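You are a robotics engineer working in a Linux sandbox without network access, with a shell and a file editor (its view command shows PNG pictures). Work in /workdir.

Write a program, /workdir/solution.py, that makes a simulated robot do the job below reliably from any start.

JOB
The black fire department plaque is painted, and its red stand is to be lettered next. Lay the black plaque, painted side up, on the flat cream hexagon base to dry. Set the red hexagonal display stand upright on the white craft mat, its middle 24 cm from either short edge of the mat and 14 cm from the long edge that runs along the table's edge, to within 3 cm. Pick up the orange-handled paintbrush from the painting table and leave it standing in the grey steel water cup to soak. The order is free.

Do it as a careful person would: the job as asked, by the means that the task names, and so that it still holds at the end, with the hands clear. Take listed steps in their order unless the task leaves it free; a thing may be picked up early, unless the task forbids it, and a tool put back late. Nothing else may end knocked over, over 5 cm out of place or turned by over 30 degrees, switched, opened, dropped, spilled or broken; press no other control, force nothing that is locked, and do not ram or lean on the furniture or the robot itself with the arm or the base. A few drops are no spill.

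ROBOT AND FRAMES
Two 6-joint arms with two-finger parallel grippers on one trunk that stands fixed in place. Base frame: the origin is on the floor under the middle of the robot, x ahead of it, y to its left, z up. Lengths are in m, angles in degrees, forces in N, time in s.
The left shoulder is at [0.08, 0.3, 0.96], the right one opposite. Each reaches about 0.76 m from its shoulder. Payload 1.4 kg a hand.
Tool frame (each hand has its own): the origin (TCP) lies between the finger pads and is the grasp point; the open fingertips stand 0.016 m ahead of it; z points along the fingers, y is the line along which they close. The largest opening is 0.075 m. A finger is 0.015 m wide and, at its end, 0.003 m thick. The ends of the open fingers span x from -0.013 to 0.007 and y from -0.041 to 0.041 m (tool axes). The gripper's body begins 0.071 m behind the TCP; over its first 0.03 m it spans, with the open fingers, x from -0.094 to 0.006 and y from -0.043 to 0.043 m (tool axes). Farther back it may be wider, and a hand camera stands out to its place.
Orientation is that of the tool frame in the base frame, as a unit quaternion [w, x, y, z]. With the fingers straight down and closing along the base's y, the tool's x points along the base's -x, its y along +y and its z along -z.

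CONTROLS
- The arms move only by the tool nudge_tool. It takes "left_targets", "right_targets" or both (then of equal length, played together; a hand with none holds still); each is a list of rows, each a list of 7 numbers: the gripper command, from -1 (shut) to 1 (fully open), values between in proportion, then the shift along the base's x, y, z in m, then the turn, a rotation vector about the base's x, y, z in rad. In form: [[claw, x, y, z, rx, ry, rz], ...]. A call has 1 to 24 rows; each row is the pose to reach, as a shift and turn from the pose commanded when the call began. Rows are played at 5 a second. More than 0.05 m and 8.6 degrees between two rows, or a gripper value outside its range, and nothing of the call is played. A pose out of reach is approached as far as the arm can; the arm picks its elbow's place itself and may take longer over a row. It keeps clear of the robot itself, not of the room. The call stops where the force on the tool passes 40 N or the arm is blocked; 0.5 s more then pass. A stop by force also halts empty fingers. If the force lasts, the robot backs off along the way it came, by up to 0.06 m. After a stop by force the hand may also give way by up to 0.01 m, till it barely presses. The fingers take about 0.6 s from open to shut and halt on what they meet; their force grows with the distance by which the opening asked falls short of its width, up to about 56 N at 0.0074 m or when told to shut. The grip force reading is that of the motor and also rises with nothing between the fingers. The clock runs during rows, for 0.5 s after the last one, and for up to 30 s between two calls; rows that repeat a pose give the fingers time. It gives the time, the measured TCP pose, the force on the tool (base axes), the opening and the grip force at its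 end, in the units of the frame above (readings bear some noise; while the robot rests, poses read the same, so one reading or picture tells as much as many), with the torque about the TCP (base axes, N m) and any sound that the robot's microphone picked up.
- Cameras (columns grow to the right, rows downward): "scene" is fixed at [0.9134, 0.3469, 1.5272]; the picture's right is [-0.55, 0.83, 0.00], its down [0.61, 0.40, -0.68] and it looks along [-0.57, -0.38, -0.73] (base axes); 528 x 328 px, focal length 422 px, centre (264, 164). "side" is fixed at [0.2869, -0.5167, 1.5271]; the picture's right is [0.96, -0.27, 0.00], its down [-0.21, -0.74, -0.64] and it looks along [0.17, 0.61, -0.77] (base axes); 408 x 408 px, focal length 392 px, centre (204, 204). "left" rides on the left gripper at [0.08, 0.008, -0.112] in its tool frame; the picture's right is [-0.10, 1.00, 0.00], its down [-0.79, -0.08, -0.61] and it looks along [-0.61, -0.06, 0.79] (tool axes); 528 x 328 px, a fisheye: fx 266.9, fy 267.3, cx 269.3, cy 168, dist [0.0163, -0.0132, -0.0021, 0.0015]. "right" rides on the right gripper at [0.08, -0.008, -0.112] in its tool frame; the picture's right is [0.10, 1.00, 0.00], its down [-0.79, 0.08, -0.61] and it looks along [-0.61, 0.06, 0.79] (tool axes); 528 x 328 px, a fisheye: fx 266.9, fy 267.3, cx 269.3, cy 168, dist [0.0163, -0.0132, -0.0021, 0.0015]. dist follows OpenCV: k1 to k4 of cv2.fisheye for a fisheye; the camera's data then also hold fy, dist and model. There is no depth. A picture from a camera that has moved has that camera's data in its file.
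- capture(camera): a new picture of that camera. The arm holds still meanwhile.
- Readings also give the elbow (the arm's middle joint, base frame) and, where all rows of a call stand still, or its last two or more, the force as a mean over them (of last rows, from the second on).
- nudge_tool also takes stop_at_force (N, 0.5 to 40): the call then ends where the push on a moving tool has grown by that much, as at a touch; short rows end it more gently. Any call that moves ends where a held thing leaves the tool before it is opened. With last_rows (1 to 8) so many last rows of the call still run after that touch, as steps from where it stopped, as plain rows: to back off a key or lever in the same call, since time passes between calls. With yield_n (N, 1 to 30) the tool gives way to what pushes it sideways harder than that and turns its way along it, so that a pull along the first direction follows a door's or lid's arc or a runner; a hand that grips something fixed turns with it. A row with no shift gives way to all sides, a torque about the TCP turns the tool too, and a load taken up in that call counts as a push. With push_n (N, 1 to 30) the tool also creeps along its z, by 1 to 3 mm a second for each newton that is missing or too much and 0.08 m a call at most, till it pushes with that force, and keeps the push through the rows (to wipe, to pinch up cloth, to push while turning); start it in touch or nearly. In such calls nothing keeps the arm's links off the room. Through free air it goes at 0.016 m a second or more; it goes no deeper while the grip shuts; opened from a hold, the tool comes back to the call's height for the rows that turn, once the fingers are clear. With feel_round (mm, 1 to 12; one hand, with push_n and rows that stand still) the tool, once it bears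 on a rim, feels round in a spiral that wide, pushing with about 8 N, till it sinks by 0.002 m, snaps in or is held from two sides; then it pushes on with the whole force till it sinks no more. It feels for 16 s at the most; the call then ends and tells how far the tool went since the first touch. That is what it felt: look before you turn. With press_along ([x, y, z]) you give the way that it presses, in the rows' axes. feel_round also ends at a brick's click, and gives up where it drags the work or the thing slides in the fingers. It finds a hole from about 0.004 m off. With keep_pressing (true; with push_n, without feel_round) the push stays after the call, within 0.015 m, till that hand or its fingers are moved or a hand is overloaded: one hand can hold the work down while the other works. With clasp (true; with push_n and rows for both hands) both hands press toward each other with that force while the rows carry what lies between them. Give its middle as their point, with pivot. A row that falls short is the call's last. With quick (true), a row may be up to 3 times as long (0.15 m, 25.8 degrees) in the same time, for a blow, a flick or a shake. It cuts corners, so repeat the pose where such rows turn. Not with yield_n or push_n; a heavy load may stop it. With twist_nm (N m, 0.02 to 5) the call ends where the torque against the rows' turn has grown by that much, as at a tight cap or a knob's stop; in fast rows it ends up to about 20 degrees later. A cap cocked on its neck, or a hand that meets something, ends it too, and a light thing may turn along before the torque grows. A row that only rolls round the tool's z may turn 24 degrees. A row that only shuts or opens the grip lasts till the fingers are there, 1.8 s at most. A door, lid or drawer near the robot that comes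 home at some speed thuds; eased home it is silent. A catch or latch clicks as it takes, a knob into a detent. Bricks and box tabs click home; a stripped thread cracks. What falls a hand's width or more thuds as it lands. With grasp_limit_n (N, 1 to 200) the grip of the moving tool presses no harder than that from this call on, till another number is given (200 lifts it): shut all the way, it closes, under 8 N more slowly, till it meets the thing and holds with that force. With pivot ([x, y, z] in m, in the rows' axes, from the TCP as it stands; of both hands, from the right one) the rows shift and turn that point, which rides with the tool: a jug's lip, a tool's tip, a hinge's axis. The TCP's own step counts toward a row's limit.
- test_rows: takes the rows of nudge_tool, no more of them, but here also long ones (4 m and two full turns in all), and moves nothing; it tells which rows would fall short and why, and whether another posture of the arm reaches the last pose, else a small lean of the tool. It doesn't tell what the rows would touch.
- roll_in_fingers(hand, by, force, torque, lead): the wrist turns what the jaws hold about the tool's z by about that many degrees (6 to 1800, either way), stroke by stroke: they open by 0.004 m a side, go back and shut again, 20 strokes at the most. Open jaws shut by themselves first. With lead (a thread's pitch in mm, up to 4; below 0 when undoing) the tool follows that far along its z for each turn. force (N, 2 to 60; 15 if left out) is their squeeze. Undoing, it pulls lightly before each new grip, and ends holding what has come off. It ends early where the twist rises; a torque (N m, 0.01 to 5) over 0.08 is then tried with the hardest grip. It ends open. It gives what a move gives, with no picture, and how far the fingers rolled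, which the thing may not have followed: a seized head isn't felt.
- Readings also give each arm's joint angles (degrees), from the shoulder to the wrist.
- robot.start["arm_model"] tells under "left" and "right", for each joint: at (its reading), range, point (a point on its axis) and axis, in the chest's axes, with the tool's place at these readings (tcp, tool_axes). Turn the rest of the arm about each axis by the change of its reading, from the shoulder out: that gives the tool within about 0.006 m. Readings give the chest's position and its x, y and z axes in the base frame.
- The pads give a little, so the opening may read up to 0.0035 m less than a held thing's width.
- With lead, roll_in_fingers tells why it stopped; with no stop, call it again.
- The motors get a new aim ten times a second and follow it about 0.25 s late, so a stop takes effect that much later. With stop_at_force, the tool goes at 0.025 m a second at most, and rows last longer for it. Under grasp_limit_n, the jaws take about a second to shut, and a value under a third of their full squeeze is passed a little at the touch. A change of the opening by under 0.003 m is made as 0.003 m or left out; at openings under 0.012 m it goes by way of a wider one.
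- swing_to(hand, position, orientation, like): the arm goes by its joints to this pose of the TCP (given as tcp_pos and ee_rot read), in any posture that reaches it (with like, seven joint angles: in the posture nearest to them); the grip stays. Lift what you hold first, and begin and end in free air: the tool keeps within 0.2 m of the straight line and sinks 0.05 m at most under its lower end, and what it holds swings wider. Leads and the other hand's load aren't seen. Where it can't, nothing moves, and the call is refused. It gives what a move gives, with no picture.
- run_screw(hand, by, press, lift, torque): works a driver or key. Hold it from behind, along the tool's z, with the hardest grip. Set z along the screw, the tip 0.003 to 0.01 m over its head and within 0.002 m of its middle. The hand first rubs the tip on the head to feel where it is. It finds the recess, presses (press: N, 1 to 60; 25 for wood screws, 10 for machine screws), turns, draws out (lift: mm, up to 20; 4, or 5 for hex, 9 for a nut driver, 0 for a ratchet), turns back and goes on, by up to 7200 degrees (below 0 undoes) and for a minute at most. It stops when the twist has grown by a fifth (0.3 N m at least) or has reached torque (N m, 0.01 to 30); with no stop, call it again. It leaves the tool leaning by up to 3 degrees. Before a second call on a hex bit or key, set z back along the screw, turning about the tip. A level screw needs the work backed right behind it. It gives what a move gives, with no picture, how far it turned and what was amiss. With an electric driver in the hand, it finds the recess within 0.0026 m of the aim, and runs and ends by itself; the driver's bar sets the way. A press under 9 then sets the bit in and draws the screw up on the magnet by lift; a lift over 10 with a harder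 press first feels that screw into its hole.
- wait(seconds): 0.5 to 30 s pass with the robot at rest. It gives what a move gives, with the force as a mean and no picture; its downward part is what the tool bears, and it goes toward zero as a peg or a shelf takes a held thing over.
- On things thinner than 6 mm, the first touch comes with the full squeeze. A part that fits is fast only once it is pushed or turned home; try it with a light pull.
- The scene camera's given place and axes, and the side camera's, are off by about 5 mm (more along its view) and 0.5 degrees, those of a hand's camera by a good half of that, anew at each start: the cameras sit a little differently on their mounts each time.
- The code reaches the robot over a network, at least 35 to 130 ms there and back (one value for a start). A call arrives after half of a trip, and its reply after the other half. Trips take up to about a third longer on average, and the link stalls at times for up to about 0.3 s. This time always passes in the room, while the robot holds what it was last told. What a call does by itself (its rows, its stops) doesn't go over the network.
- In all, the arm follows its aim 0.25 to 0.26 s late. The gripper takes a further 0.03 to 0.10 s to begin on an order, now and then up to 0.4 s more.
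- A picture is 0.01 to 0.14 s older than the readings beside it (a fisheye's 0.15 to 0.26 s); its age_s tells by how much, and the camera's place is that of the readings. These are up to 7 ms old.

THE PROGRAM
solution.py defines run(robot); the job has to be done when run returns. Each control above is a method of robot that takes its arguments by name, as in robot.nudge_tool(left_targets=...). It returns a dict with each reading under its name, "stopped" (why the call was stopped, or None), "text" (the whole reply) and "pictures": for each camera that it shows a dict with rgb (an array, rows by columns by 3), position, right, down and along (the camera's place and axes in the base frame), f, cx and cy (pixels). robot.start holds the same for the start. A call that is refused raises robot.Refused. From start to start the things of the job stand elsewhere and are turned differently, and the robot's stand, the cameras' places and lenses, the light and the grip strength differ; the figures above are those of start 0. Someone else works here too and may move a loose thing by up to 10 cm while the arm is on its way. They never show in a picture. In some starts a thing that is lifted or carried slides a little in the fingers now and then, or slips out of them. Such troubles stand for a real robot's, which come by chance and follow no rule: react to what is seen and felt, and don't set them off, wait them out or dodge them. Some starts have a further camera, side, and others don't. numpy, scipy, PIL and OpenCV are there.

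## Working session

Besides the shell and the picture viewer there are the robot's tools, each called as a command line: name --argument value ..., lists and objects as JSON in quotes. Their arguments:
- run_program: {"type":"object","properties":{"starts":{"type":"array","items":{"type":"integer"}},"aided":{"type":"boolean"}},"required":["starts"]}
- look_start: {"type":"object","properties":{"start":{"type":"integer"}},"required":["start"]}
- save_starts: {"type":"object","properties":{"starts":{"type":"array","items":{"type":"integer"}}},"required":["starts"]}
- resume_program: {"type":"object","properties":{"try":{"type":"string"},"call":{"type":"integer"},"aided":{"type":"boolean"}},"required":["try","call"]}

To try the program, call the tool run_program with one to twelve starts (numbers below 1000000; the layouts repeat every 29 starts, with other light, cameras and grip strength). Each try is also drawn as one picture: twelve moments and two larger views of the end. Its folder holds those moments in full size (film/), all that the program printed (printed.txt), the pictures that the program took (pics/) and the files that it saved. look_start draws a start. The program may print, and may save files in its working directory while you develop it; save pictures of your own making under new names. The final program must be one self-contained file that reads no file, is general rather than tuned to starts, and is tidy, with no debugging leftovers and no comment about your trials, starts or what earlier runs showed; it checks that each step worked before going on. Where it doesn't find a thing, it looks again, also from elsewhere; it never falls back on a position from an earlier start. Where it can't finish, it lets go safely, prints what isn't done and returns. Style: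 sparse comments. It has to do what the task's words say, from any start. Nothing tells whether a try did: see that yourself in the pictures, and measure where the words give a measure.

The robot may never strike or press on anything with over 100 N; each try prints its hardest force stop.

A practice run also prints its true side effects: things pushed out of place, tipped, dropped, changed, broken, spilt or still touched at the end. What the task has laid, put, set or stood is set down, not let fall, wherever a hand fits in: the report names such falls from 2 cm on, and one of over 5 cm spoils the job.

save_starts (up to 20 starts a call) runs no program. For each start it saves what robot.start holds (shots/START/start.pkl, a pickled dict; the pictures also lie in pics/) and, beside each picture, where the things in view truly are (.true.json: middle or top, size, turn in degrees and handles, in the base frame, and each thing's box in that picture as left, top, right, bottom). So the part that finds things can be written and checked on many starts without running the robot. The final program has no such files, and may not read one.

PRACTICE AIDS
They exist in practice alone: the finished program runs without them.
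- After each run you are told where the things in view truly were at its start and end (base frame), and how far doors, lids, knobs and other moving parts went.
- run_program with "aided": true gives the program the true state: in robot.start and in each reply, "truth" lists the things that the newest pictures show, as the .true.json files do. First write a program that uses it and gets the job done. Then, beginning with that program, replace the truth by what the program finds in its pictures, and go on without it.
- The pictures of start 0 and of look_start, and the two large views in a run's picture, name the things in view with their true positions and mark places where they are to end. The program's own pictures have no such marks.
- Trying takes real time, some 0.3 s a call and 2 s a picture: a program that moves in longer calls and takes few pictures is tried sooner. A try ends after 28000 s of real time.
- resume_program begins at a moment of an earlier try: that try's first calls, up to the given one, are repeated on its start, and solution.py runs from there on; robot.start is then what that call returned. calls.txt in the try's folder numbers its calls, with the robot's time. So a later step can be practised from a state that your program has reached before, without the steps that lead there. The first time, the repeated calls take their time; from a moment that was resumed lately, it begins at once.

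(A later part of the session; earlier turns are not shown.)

View /workdir/tmp/m.png

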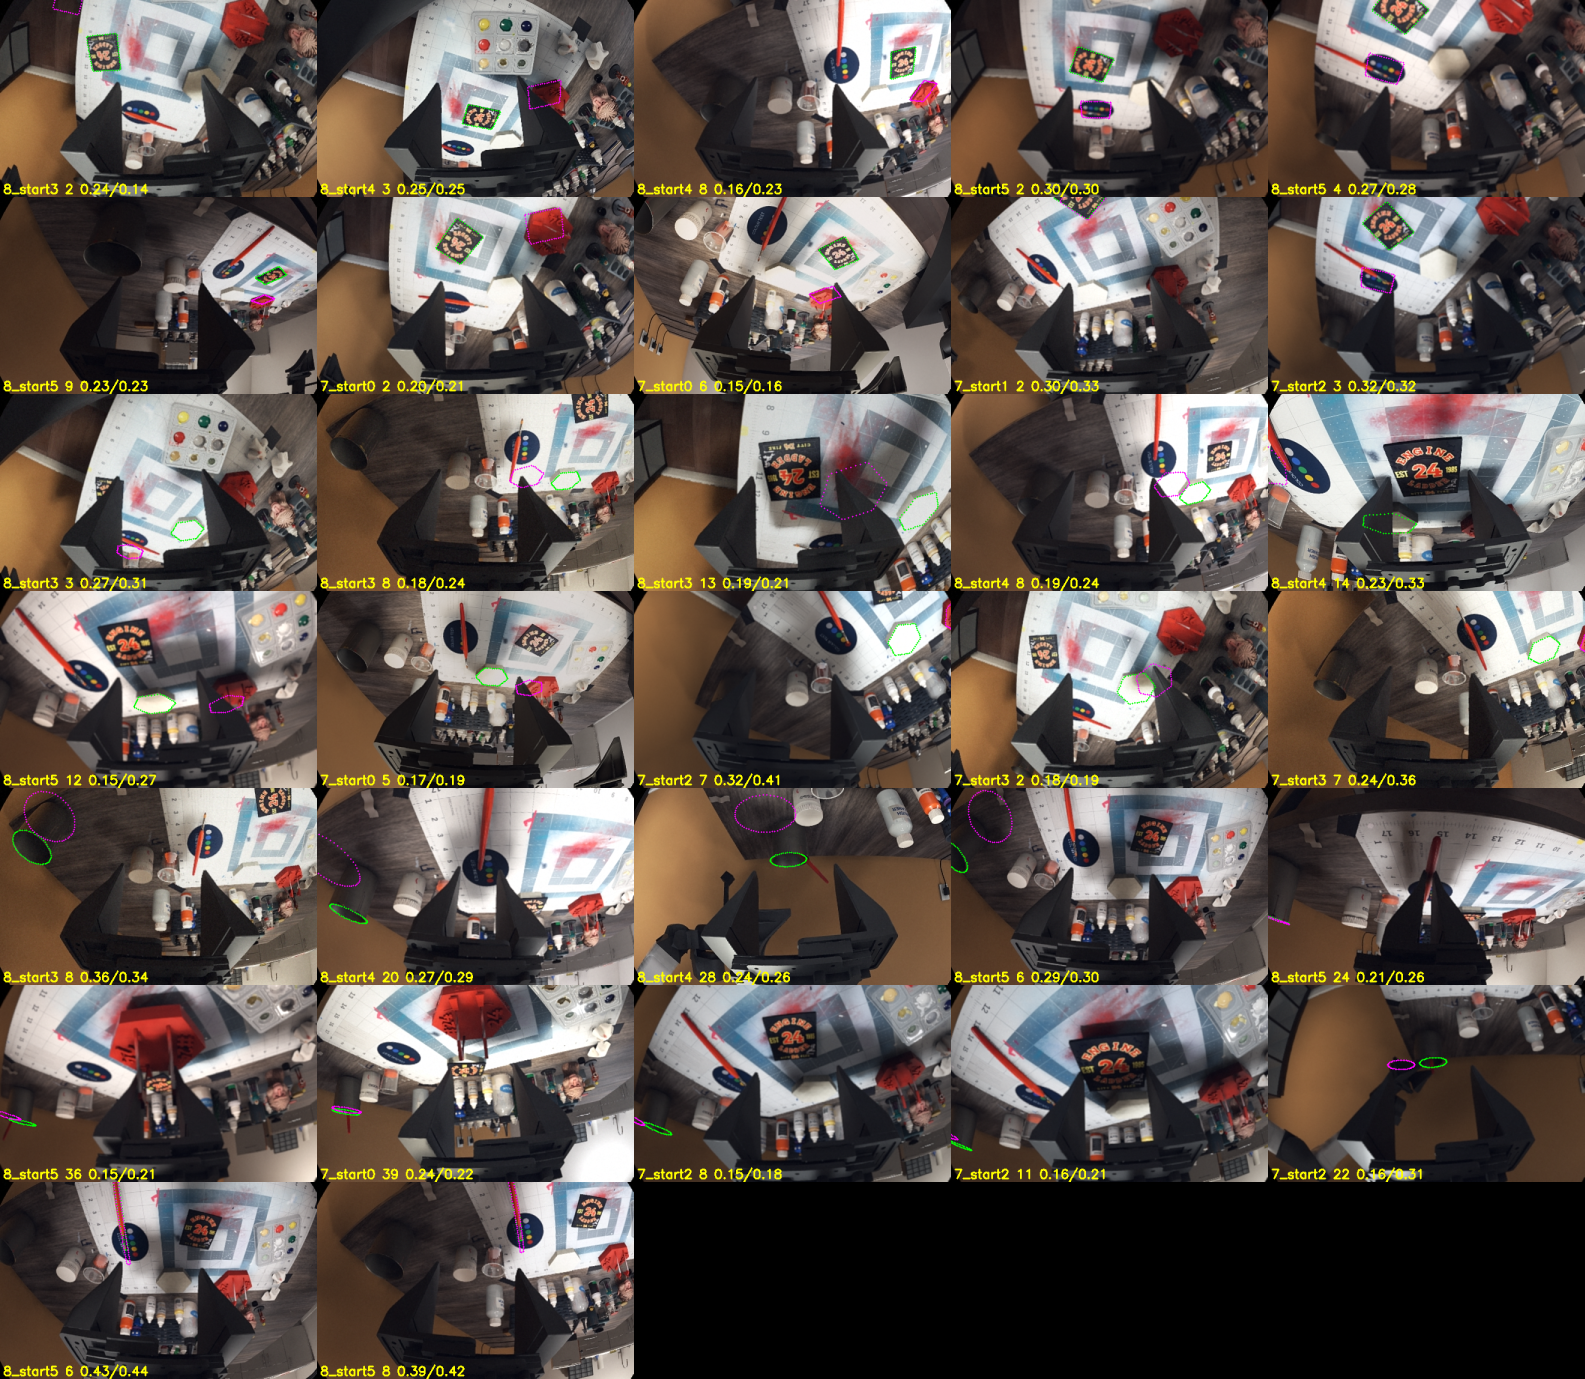

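```bash
cd /workdir; wc -l src/*.py; cat src/kin.py src/cam.py
```

```text
    5 src/aided.py
  316 src/arm.py
  119 src/cam.py
  103 src/dbg.py
   41 src/explore1.py
   60 src/explore2.py
  198 src/job.py
  178 src/kin.py
   85 src/mat.py
  106 src/plan.py
  180 src/see.py
 1391 total
"""Lay the plaque on the hexagon base, set the stand on the mat and stand the brush in the cup.

Everything is measured in the frame of the craft mat: origin at its middle, x along its long
edges, y away from the table's edge, z up. The mat's print also calibrates cameras and arms.
"""
from collections import namedtuple
from functools import cached_property
from itertools import product

import cv2
import numpy as np
from scipy.spatial.transform import Rotation

UP = np.array([0.0, 0.0, 1.0])
DEG = np.pi / 180


# ---------------------------------------------------------------- geometry

def length(v):
    return np.linalg.norm(v, axis=-1)


def unit(v):
    v = np.asarray(v, float)
    return v / (length(v)[..., None] + 1e-12)


def along(amount, axis):
    return np.asarray(amount, float)[..., None] * np.asarray(axis, float)


def level(angle):
    return along(np.cos(angle), [1, 0, 0]) + along(np.sin(angle), [0, 1, 0])


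def wrap(angle, period=2 * np.pi):
    return (angle + period / 2) % period - period / 2


def rot(vector):
    vector = np.asarray(vector, float)
    angle = length(vector)[..., None, None]
    K = np.cross(np.eye(3), unit(vector)[..., None, :])
    return np.eye(3) + np.sin(angle) * K + (1 - np.cos(angle)) * K @ K


def rotvec(R):
    return Rotation.from_matrix(R.reshape(-1, 3, 3)).as_rotvec().reshape(R.shape[:-1])


def back(R):
    return np.swapaxes(R, -1, -2)


def turned(R, v):
    return (R @ np.asarray(v, float)[..., None])[..., 0]


def pose(R, p):
    T = np.zeros(np.broadcast_shapes(np.shape(R)[:-2], np.shape(p)[:-1]) + (4, 4))
    T[..., :3, :3], T[..., :3, 3], T[..., 3, 3] = R, p, 1
    return T


def flat_pose(place, z=0.0):
    """The pose of something that stands level at place = (x, y, turn)."""
    place = np.asarray(place, float)
    return pose(rot(along(place[..., 2], UP)), place * [1, 1, 0] + UP * z)


def inv(T):
    R = back(T[..., :3, :3])
    return pose(R, -turned(R, T[..., :3, 3]))


def apply(T, points):
    """All of the points (n, 3) under each of the poses."""
    return np.asarray(points, float) @ back(T[..., :3, :3]) + T[..., None, :3, 3]


def shifted(T, shift):
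    return pose(T[..., :3, :3], T[..., :3, 3] + shift)


def nudged(T, step):
    return pose(rot(step[..., 3:]) @ T[..., :3, :3], T[..., :3, 3] + step[..., :3])


def step_between(A, B):
    """Shift and rotation vector that take pose A to pose B."""
    turn = rotvec(B[..., :3, :3] @ back(A[..., :3, :3]))
    return np.concatenate([B[..., :3, 3] - A[..., :3, 3], turn], -1)


def downward(heading, lean):
    """Tool axes with the fingers down and leaning toward heading, the way the camera faces."""
    return rot(along(heading, UP)) @ rot(along(lean, [0, -1, 0])) @ np.diag([-1.0, 1.0, -1.0])


def grid(*axes):
    return [a.ravel() for a in np.meshgrid(*axes, indexing="ij")]


def rectangle(a, b):
    return np.array([[a, -b], [a, b], [-a, b], [-a, -b]]) / 2


def polygon(radius, n):
    return level(np.arange(n) * 2 * np.pi / n)[:, :2] * radius


def outline(corners, step, z=0.0):
    """Points along a counter-clockwise polygon, as (point, outward normal) pairs."""
    out = []
    for a, b in zip(corners, np.roll(corners, -1, 0)):
        n, d = max(1, round(length(b - a) / step)), unit(b - a)
        out += [[[*(a + (b - a) * (k + 0.5) / n), z], [d[1], -d[0], 0]] for k in range(n)]
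    return np.array(out)


class Chain:
    """Forward and closed-form inverse kinematics of one arm, from the robot's own model."""

    def __init__(self, model, chest):
        used = length(np.array(model["axis"])) > 0.5
        self.q0 = np.radians(model["at"])[used]
        self.limits = np.radians(model["range"])[used]
        self.axes = A = unit(np.array(model["axis"])[used])
        self.points = P = np.array(model["point"])[used] + chest
        axes = Rotation.from_matrix(np.array(model["tool_axes"]).T).as_matrix()
        self.home = pose(axes, np.array(model["tcp"]) + chest)
        wrist = P[5] + A[5] * np.dot(P[4] - P[5], A[5])
        self.wrist_in_tool = apply(inv(self.home), [wrist])[0]
        self.ahead = unit(np.cross(A[1], UP))
        self.links = self.in_plane(np.diff([*P[:4], wrist], axis=0))

    def in_plane(self, v):
        return v @ self.ahead + 1j * v[..., 2]

    def frames(self, q):
        T, out = np.eye(4), []
        for k, (axis, point) in enumerate(zip(self.axes, self.points)):
            R = rot(along(q[..., k] - self.q0[k], axis))
            T = T @ pose(R, point - R @ point)
            out.append(T)
        return out

    def forward(self, q):
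        return self.frames(q)[-1] @ self.home

    def inverse(self, T):
        """Joint angles with the elbow up; a pose that is too far gives a stretched elbow."""
        A, (shoulder, upper, fore, last) = self.axes, self.links
        w = T[..., :3, :3] @ self.wrist_in_tool + T[..., :3, 3] - self.points[0]
        swing = np.arctan2(w[..., 1], w[..., 0]) - np.arctan2(self.ahead[1], self.ahead[0])
        unswing = rot(along(-swing, UP))
        turn = unswing @ T[..., :3, :3] @ self.home[:3, :3].T
        bend_axis = np.cross(A[1], turn @ A[5]) * np.sign(np.cross(A[1], A[5]) @ A[4])
        pitch = np.angle(self.in_plane(bend_axis) / self.in_plane(A[4]))
        goal = self.in_plane(turned(unswing, w)) - shoulder - last * np.exp(1j * pitch)
        cosine = (abs(goal) ** 2 + abs(upper) ** 2 - abs(fore) ** 2) / (2 * abs(goal) * abs(upper))
        elbow = abs(upper) * np.exp(1j * (np.angle(goal) + np.arccos(np.clip(cosine, -1, 1))))
        a, b = np.angle(elbow / upper), np.angle((goal - elbow) / fore)
        rest = rot(along(pitch, A[1])) @ turn
        bend = np.arctan2(np.cross(A[5], rest @ A[5]) @ A[4], rest @ A[5] @ A[5])
        side = turned(rot(along(-bend, A[4])), rest @ A[4])
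        roll = np.arctan2(np.cross(A[4], side) @ A[5], side @ A[4])
        q = self.q0 + np.stack([swing * A[0][2], -a, a - b, b - pitch, bend, roll], -1)
        middle = self.limits.mean(1)
        return middle + wrap(q - middle)

    def slack(self, q):
        """Least distance (rad) of any joint from its limit or from a singular posture."""
        low, high = self.limits.T.copy()
        low[2] = self.q0[2] + np.angle(self.links[2] / self.links[1]) + 12 * DEG
        low[4], high[4] = low[4] + 10 * DEG, high[4] - 10 * DEG
        return np.minimum(q - low, high - q).min(-1)


# ---------------------------------------------------------------- pictures

def sample(image, pixels, outside=0.0):
    """Bilinear lookup of an image at an array of pixels."""
    flat = np.asarray(pixels, np.float32).reshape(-1, 2)
    n = len(flat)
    flat = np.concatenate([flat, np.zeros((1024 - n % 1024, 2), np.float32)]).reshape(-1, 1024, 2)
    out = cv2.remap(image, flat, None, cv2.INTER_LINEAR, borderValue=outside).reshape((-1,) + image.shape[2:])
    return out[:n].reshape(np.shape(pixels)[:-1] + image.shape[2:])


def blur(image, sigma):
    return cv2.GaussianBlur(image, (0, 0), sigma)


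def gradient(image):
    return np.stack([cv2.Sobel(image, cv2.CV_32F, 1, 0), cv2.Sobel(image, cv2.CV_32F, 0, 1)], -1) / 8


def softened(slope, floor):
    """Slopes scaled so that every clear edge counts about the same."""
    return slope / (length(slope)[..., None] + np.float32(floor))


class View:
    """A picture with its lens and the camera's pose T."""

    def __init__(self, picture):
        self.rgb = np.asarray(picture["rgb"], np.float32)
        self.f = np.array([picture["f"], picture.get("fy", picture["f"])])
        self.c = np.array([picture["cx"], picture["cy"]], float) - 0.5
        self.dist = np.asarray(picture["dist"], float) if picture.get("model") == "fisheye" else None
        axes = np.column_stack([picture["right"], picture["down"], picture["along"]])
        self.told = pose(Rotation.from_matrix(axes).as_matrix(), np.asarray(picture["position"], float))
        self.T = self.told
        self.free = np.ones(self.rgb.shape[:2], np.float32)
        red = np.log(self.rgb[..., 0] + 25)
        self.fine, self.coarse = gradient(blur(red, 0.8)), gradient(blur(red, 1.5))

    @cached_property
    def tones(self):
        """Measures of colour, blank wherever something hides the table."""
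        r, g, b = np.where(self.free[..., None] > 0, blur(self.rgb, 0.7), np.float32("nan")).transpose(2, 0, 1)
        return {"light": np.log(r + g + b + 30), "blue": np.log(b + 15),
                "warm": np.log((r + g + 30) / (2 * b + 30)), "red": (r - g) / (r + 25)}

    @cached_property
    def white(self):
        return np.nanpercentile(self.tones["light"], 97)

    def tone(self, name, points):
        return sample(self.tones[name], self.project(points), np.nan)

    @property
    def eye(self):
        return self.T[:3, 3]

    def bent(self, angle):
        a2, k = angle * angle, self.dist
        return angle * (1 + a2 * (k[0] + a2 * (k[1] + a2 * (k[2] + a2 * k[3]))))

    def project(self, points, T=None):
        T = self.T if T is None else T
        p = (np.asarray(points, float) - T[..., None, :3, 3]) @ T[..., :3, :3]
        if self.dist is None:
            scale = 1 / np.maximum(p[..., 2], 1e-3)
        else:
            r = np.hypot(p[..., 0], p[..., 1]) + 1e-12
            scale = self.bent(np.minimum(np.arctan2(r, p[..., 2]), 1.6)) / r
        return np.clip(p[..., :2] * scale[..., None] * self.f + self.c, -9000, 9000)

    def rays(self, pixels):
        xy = (np.asarray(pixels, float) - self.c) / self.f
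        angle = r = length(xy)[..., None] + 1e-12
        if self.dist is None:
            angle = np.arctan(r)
        else:
            for _ in range(6):
                angle = angle + r - self.bent(angle)
        return np.concatenate([xy / r * np.sin(angle), np.cos(angle)], -1) @ self.T[:3, :3].T

    def edge_pixels(self, points, tangents, T=None):
        """Pixels of edge points, and the picture's directions across the edges."""
        p = self.project(points, T)
        t = unit(self.project(points + 1e-3 * tangents, T) - p)
        return p, np.stack([-t[..., 1], t[..., 0]], -1)


class Plan:
    """A raster over a level rectangle, to look at pictures from straight above."""

    def __init__(self, low, high, cell):
        self.cell = cell
        self.xy = np.stack(np.meshgrid(*(np.arange(a, b, cell) for a, b in zip(low, high))), -1)

    def points(self, z):
        return np.dstack([self.xy, np.full(self.xy.shape[:2], z)])

    def gather(self, image, points, normals=None):
        """For a shape set on each cell, the mean of the image at its points (or along its normals)."""
        at = points[:, :2] / self.cell
        half = int(np.abs(at).max()) + 2
        weights = np.ones((len(at), 1)) if normals is None else normals[:, :2]
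        kernel = np.zeros((2 * half + 1, 2 * half + 1, weights.shape[1]), np.float32)
        np.add.at(kernel, tuple((np.round(at).astype(int) + half).T[::-1]), weights / len(at))
        image = np.atleast_3d(image).astype(np.float32)
        return sum(cv2.filter2D(image[..., k], -1, kernel[..., k], borderType=cv2.BORDER_CONSTANT)
                   for k in range(kernel.shape[2]))

    def peaks(self, scores, turns, count, apart):
        """The best few places (x, y, turn) of a stack of score maps, one map for each turn."""
        best, which, found = np.max(scores, 0), np.argmax(scores, 0), []
        for _ in range(count):
            at = np.unravel_index(best.argmax(), best.shape)
            found.append(np.array([*self.xy[at], turns[which[at]]]))
            best[length(self.xy - self.xy[at]) < apart] = -np.inf
        return found
```

```bash
cd /workdir; cat src/mat.py src/see.py
```

```text
# ---------------------------------------------------------------- the mat

TABLE_HEIGHTS = [0.76, 0.70, 0.82, 0.64, 0.88]
MAT_SIZE = (0.471, 0.329)
MAT_FRAMES = [0.2021, 0.1529, 0.1008, 0.0516]
BADGE_MIDDLE, BADGE_RADII = np.array([0.1625, 0.0004]), np.array([0.0363, 0.0467])


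def mat_edges(step):
    """The mat's border and print as points and tangents, with the brighter side on the right."""
    flip = np.array([[1.0], [-1.0]])
    parts = [outline(rectangle(*MAT_SIZE), step) * flip]
    parts += [outline(rectangle(s, s), step) * flip ** k for k, s in enumerate(MAT_FRAMES)]
    parts.append(outline(polygon(BADGE_RADII, round(0.26 / step)) + BADGE_MIDDLE, step))
    points, normals = np.concatenate(parts).transpose(1, 0, 2)
    return np.array([points, np.cross(UP, normals)])


MAT_EDGES, MAT_EDGES_FEW = mat_edges(0.005), mat_edges(0.015)


def nearest_edges(slope, p, n, reach, floor):
    """Offset along each normal to the likeliest rising edge, and how clear that edge is (0 to 1)."""
    step = max(0.5, reach / 12)
    s = np.arange(-reach - step, reach + 1.01 * step, step)
    g = sample(slope, p[:, None] + s[:, None] * n[:, None])
    rise = (g * n[:, None]).sum(-1)
    rise = np.where(rise > 0.8 * length(g), rise, 0)
    a, b, c = rise[:, :-2], rise[:, 1:-1], rise[:, 2:]
    clear = np.where((b >= a) & (b > c), b / (b + floor), 0)
    k = (clear * np.exp(-0.7 * (s[1:-1] / reach) ** 2)).argmax(1)
    a, b, c, clear = (x[np.arange(len(p)), k] for x in (a, b, c, clear))
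    return s[k + 1] + np.clip(0.5 * (a - c) / np.minimum(a - 2 * b + c, -1e-9), -1, 1) * step, clear


def fit_camera(view, T, prior, belief, reaches, edges=MAT_EDGES):
    """Refine a camera pose on known edges; gives pose, matched edge points and information."""
    points = edges[0]
    for reach in reaches:
        p, n = view.edge_pixels(*edges, T)
        off, clear = nearest_edges(view.coarse if reach > 4 else view.fine, p, n, reach, 0.012)
        clear = clear * sample(view.free, p)
        J = ((view.project(points, nudged(T, np.eye(6) * 1e-4)) - p) * n).sum(-1).T / 1e-4
        pull, step, scale = belief @ step_between(T, prior), np.zeros(6), max(0.6, reach / 3)
        for _ in range(4):
            w = (clear / (1 + ((off - J @ step) / scale) ** 2) / (2 * scale)) ** 2
            information = J.T @ (J * w[:, None])
            step = np.linalg.solve(information + belief, J.T @ (w * off) + pull)
        T = nudged(T, step)
    return T, (clear * np.exp(-0.5 * ((off - J @ step) / 0.8) ** 2)).sum(), information


def belief_of(shift, turn):
    return np.diag([shift ** -2] * 3 + [turn ** -2] * 3)


def search_camera(view, guess):
    """Fit a camera whose pose is known only to several degrees."""
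    slope = blur(softened(view.fine, 0.02) * view.free[..., None], 3)
    a = np.arange(-10, 10.1, 1.25) * DEG
    tried = nudged(guess, np.pad(np.column_stack(grid(a, a, a[::2])), ((0, 0), (3, 0))))
    normals = view.edge_pixels(*MAT_EDGES_FEW, guess)[1]
    scores = (sample(slope, view.project(MAT_EDGES_FEW[0], tried)) * normals).sum((1, 2))
    fits = [fit_camera(view, T, guess, belief_of(0.03, 0.1), [9, 7, 5, 3, 2, 2])
            for T in tried[np.argsort(-scores)[:10]]]
    return max(fits, key=lambda fit: fit[1])


def find_mat(view, z):
    """The mat's pose in the base frame from one fixed camera, and the matched edge points."""
    plan = Plan((-0.2, -0.8), (1.2, 0.8), 0.005)
    slope = softened(gradient(sample(blur(np.log(view.rgb[..., 0] + 25), 0.8), view.project(plan.points(z), view.told))), 0.04)
    slope, turns = blur(slope, 1.0), np.arange(0, 360, 3) * DEG
    shape = np.array([MAT_EDGES[0], np.cross(MAT_EDGES[1], UP)])
    scores = [plan.gather(slope, *(shape @ rot(UP * turn).T)) for turn in turns]
    fits = []
    for place in plan.peaks(scores, turns, 3, 0.03):
        for flip in (0, np.pi):
            guess = inv(flat_pose(place + [0, 0, flip], z)) @ view.told
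            fits.append(fit_camera(view, guess, guess, belief_of(0.03, 1 * DEG), [5, 4, 3, 2, 2]))
    T, matched, _ = max(fits, key=lambda fit: fit[1])
    mat = view.told @ inv(T)
    return pose(rot(UP * np.arctan2(mat[1, 0], mat[0, 0])), mat[:3, 3]), T, matched


# ---------------------------------------------------------------- finding the things

PLAQUE = (0.061, 0.074, 0.004)
BASE_RADIUS, BASE_HEIGHT = 0.042, 0.014
STAND_RADIUS, STAND_FOOT, STAND_HEIGHT = 0.051, 0.014, 0.075
BRUSH_LENGTH, BRUSH_RADIUS, HANDLE_ENDS = 0.180, 0.0045, (-0.09, 0.05)
CUP_RADIUS, CUP_RIM = 0.041, 0.088
WORKTOP = np.array([[-0.24, -0.17], [0.56, 0.2]])


def soft(difference, floor):
    return difference / (abs(difference) + floor)


def silhouette(view, T, tone, corners, height, spread):
    """Tone just inside less tone just outside the outline of an upright prism at each pose."""
    points, normals = outline(corners, 0.022 if spread > 0.004 else 0.009).transpose(1, 0, 2)
    points, normals = apply(T, points), normals @ back(T[:, :3, :3])
    points += along(((view.eye - points) * normals).sum(-1) < 0, UP * height)
    return view.tone(tone, points - normals * spread) - view.tone(tone, points + normals * spread)


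def ridge(view, tone, points, axis, width):
    """How far the tone along a rod stands out from both of its sides; the sign tells which way."""
    aside = unit(np.cross(axis, points - view.eye)) * width
    middle = view.tone(tone, points)
    a, b = middle - view.tone(tone, points + aside), middle - view.tone(tone, points - aside)
    return np.maximum(np.minimum(a, b), 0) + np.minimum(np.maximum(a, b), 0)


def on_brush(T, places):
    return apply(T, along(places, [1, 0, 0]) + UP * BRUSH_RADIUS)


def plaque_cues(view, T, spread):
    """A dark outline, with a dark margin all round inside it."""
    margin = view.tone("blue", apply(T, outline(rectangle(0.05, 0.062), 0.019, PLAQUE[2])[:, 0]))
    edge = soft(-silhouette(view, T, "blue", rectangle(*PLAQUE[:2]), PLAQUE[2], spread), 0.3)
    return edge - 0.5 * (margin > view.white - 2.2).mean(-1, keepdims=True)


def paint_cues(view, T, spread):
    x, y = grid(np.linspace(-0.022, 0.022, 9), np.linspace(-0.026, 0.026, 9))
    return soft(np.maximum(view.tone("warm", apply(T, np.column_stack([x, y, 0 * x + PLAQUE[2]]))) - 0.15, 0), 0.1)


def base_cues(view, T, spread):
    """A cream outline, with darker side faces under a plain top."""
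    corners = polygon(BASE_RADIUS, 6)
    points, normals = outline(corners, 0.021, BASE_HEIGHT).transpose(1, 0, 2)
    points, normals = apply(T, points), normals @ back(T[:, :3, :3])
    facing = (unit(view.eye - points) * normals).sum(-1) > 0.25
    shade = view.tone("blue", points - normals * (spread + 0.001)) - view.tone("blue", points - UP * BASE_HEIGHT / 2)
    top = apply(T, np.pad(polygon(0.024, 8), ((0, 0), (0, 1)), constant_values=BASE_HEIGHT))
    warm = view.tone("warm", top)
    rough = np.nan_to_num(soft(abs(warm - np.roll(warm, 1, 1)), 0.1) + (view.tone("red", top) > 0.3)).mean(-1, keepdims=True)
    edge = soft(silhouette(view, T, "warm", corners, BASE_HEIGHT, spread), 0.04)
    return np.concatenate([edge, np.where(facing, 1.5 * soft(shade, 0.15), np.nan)], -1) - rough


def stand_cues(view, T, spread):
    return soft(silhouette(view, T, "red", polygon(STAND_RADIUS, 6), STAND_FOOT, spread), 0.25)


def frame_cues(view, T, spread):
    """The rods of the two A-frames on the stand."""
    cues = []
    for x, (low, high) in product((-0.013, 0.013), ((-0.027, -0.006), (0.033, 0.009))):
        points = apply(T, np.linspace([x, low, 0.016], [x, high, 0.069], 8)[1:])
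        axis = unit(points[:, -1:] - points[:, :1])
        aside = unit(np.cross(axis, points - view.eye)) * spread
        cues.append(np.max([abs(ridge(view, "red", points + k * aside, axis, 0.004)) for k in (-1, 0, 1)], 0))
    return soft(np.concatenate(cues, -1), 0.1)


def handle_cues(view, T, spread, count=6):
    points = on_brush(T, np.linspace(HANDLE_ENDS[0] + 0.008, HANDLE_ENDS[1] - 0.008, count))
    return soft(ridge(view, "red", points, T[:, None, :3, 0], 0.005 + spread), 0.2)


def brush_cues(view, T, spread):
    if spread > 0.004:
        return handle_cues(view, T, spread)
    inward = np.array([1, -1]) * np.array([[1], [2], [4]]) * spread
    inside, outside = (view.tone("red", on_brush(T, (HANDLE_ENDS + k * inward).ravel())) for k in (1, -1))
    return np.concatenate([handle_cues(view, T, spread - 0.001, 16), soft(inside - outside, 0.2)], -1)


def bristle_cues(view, T, spread):
    """Positive where the ferrule and the handle's thick part are at the end that the pose claims."""
    def both_ends(places, cue):
        return cue(on_brush(T, places)) - cue(on_brush(T, sum(HANDLE_ENDS) - places))

    def metal(points):
        return soft(abs(ridge(view, "light", points, axis, 0.004)), 0.1)

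    def girth(points):
        aside = unit(np.cross(axis, points - view.eye))
        return sum(np.maximum(view.tone("red", points + aside * k) - 0.15, 0) for k in (-0.0045, -0.003, 0.003, 0.0045))

    axis = T[:, None, :3, 0]
    return np.concatenate([both_ends(np.linspace(0.057, 0.084, 8), metal), both_ends(np.linspace(0.015, 0.04, 8), girth)], -1)


def cup_cues(view, T, spread):
    """The dark mouth inside the rim, and the two walls."""
    middle, out = T[:, None, :3, 3], level(np.arange(20) * np.pi / 10)
    rim = middle + out * (CUP_RADIUS - 0.001) + UP * CUP_RIM
    inward = -out * (0.002 + 2 * spread)
    mouth = view.tone("light", rim + out * max(0, spread - 0.002)) - view.tone("light", rim + inward)
    aside = unit(np.cross(middle - view.eye, UP)) * np.repeat([1, -1], 4)[:, None]
    wall = middle + aside * CUP_RADIUS + along(np.tile([0.012, 0.03, 0.048, 0.066], 2), UP)
    walls = view.tone("light", wall + aside * (spread + 0.001)) - view.tone("light", wall - aside * (spread + 0.001))
    front = middle + unit((view.eye - middle) * [1, 1, 0]) * CUP_RADIUS + along([0.015, 0.04, 0.065], UP)
    pale = np.nan_to_num(view.tone("light", front) > view.white - 0.7).mean(-1, keepdims=True)
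    return soft(np.concatenate([mouth, walls], -1), 0.08) - 0.5 * pale


def judge(cues, views, T, spread=0.0015):
    """The mean cue at each pose, shrunk where little of the thing is in sight; and how much is."""
    total, sight, doubt = np.zeros((3, len(T)))
    for view in views:
        for k in range(0, len(T), 4000):
            part = slice(k, k + 4000)
            found = cues(view, T[part], spread)
            weight = np.minimum(1.5, view.f[0] / 1000 / length(T[part, :3, 3] - view.eye))
            total[part] += weight * np.nan_to_num(found).mean(-1)
            sight[part] += weight * np.isfinite(found).mean(-1)
            doubt[part] = np.maximum(doubt[part], 0.4 * weight)
    return total / (sight + doubt), sight


def refine(cues, views, T, moves):
    """Hill-climb from a pose by the given small steps, which are in the thing's own frame."""
    tries = np.column_stack(grid(*[[0, -1, 1, -2, 2]] * len(moves))) @ moves
    for scale, spread in ((3.5, 0.004), (1.8, 0.0025), (1, 0.0015), (0.4, 0.0015)):
        for _ in range(3):
            poses = T @ nudged(np.eye(4), tries * scale)
            scores = judge(cues, views, poses, spread)[0]
            T = poses[scores.argmax()]
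            if scores.argmax() == 0:
                break
    return T, scores.max()


Kind = namedtuple("Kind", "cues turns swing")
KINDS = {
    "plaque": Kind(plaque_cues, np.arange(0, 180, 15) * DEG, 1.5 * DEG),
    "base": Kind(base_cues, np.arange(0, 60, 15) * DEG, 1.5 * DEG),
    "stand": Kind(stand_cues, np.arange(0, 60, 15) * DEG, 1.5 * DEG),
    "brush": Kind(brush_cues, np.arange(0, 180, 5) * DEG, 0.7 * DEG),
    "cup": Kind(cup_cues, np.zeros(1), 0),
}


def follow_up(name, views, T):
    """The pose that fits best near T, and its score."""
    moves = np.diag([0.001, 0.001, 0, 0, 0, KINDS[name].swing])
    return refine(KINDS[name].cues, views, T, moves[moves.any(1)])


def search(name, views, area, z=0.0):
    """The best fitting pose of a thing anywhere in the area, and its score."""
    kind, step = KINDS[name], 0.004 if name == "brush" else 0.007
    cells = np.column_stack(grid(*(np.arange(a, b, step) for a, b in area.T), 0.0))
    middle = np.zeros(3)
    if name == "brush":
        middle[0] = np.mean(HANDLE_ENDS)
        red = judge(lambda view, T, _: view.tone("red", on_brush(T, [0])), views, flat_pose(cells))[0]
        cells = cells[np.argsort(-red)[:600]]
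    places = (cells[:, None] + along(kind.turns, UP)).reshape(-1, 3)
    poses = flat_pose(places, z) @ pose(np.eye(3), -middle)
    scores, fits = judge(kind.cues, views, poses, 0.005)[0], []
    for _ in range(5):
        k = scores.argmax()
        fits.append(follow_up(name, views, poses[k]))
        scores[length(places[:, :2] - places[k, :2]) < 0.012] = -1
    return sorted(fits, key=lambda fit: -fit[1])
```

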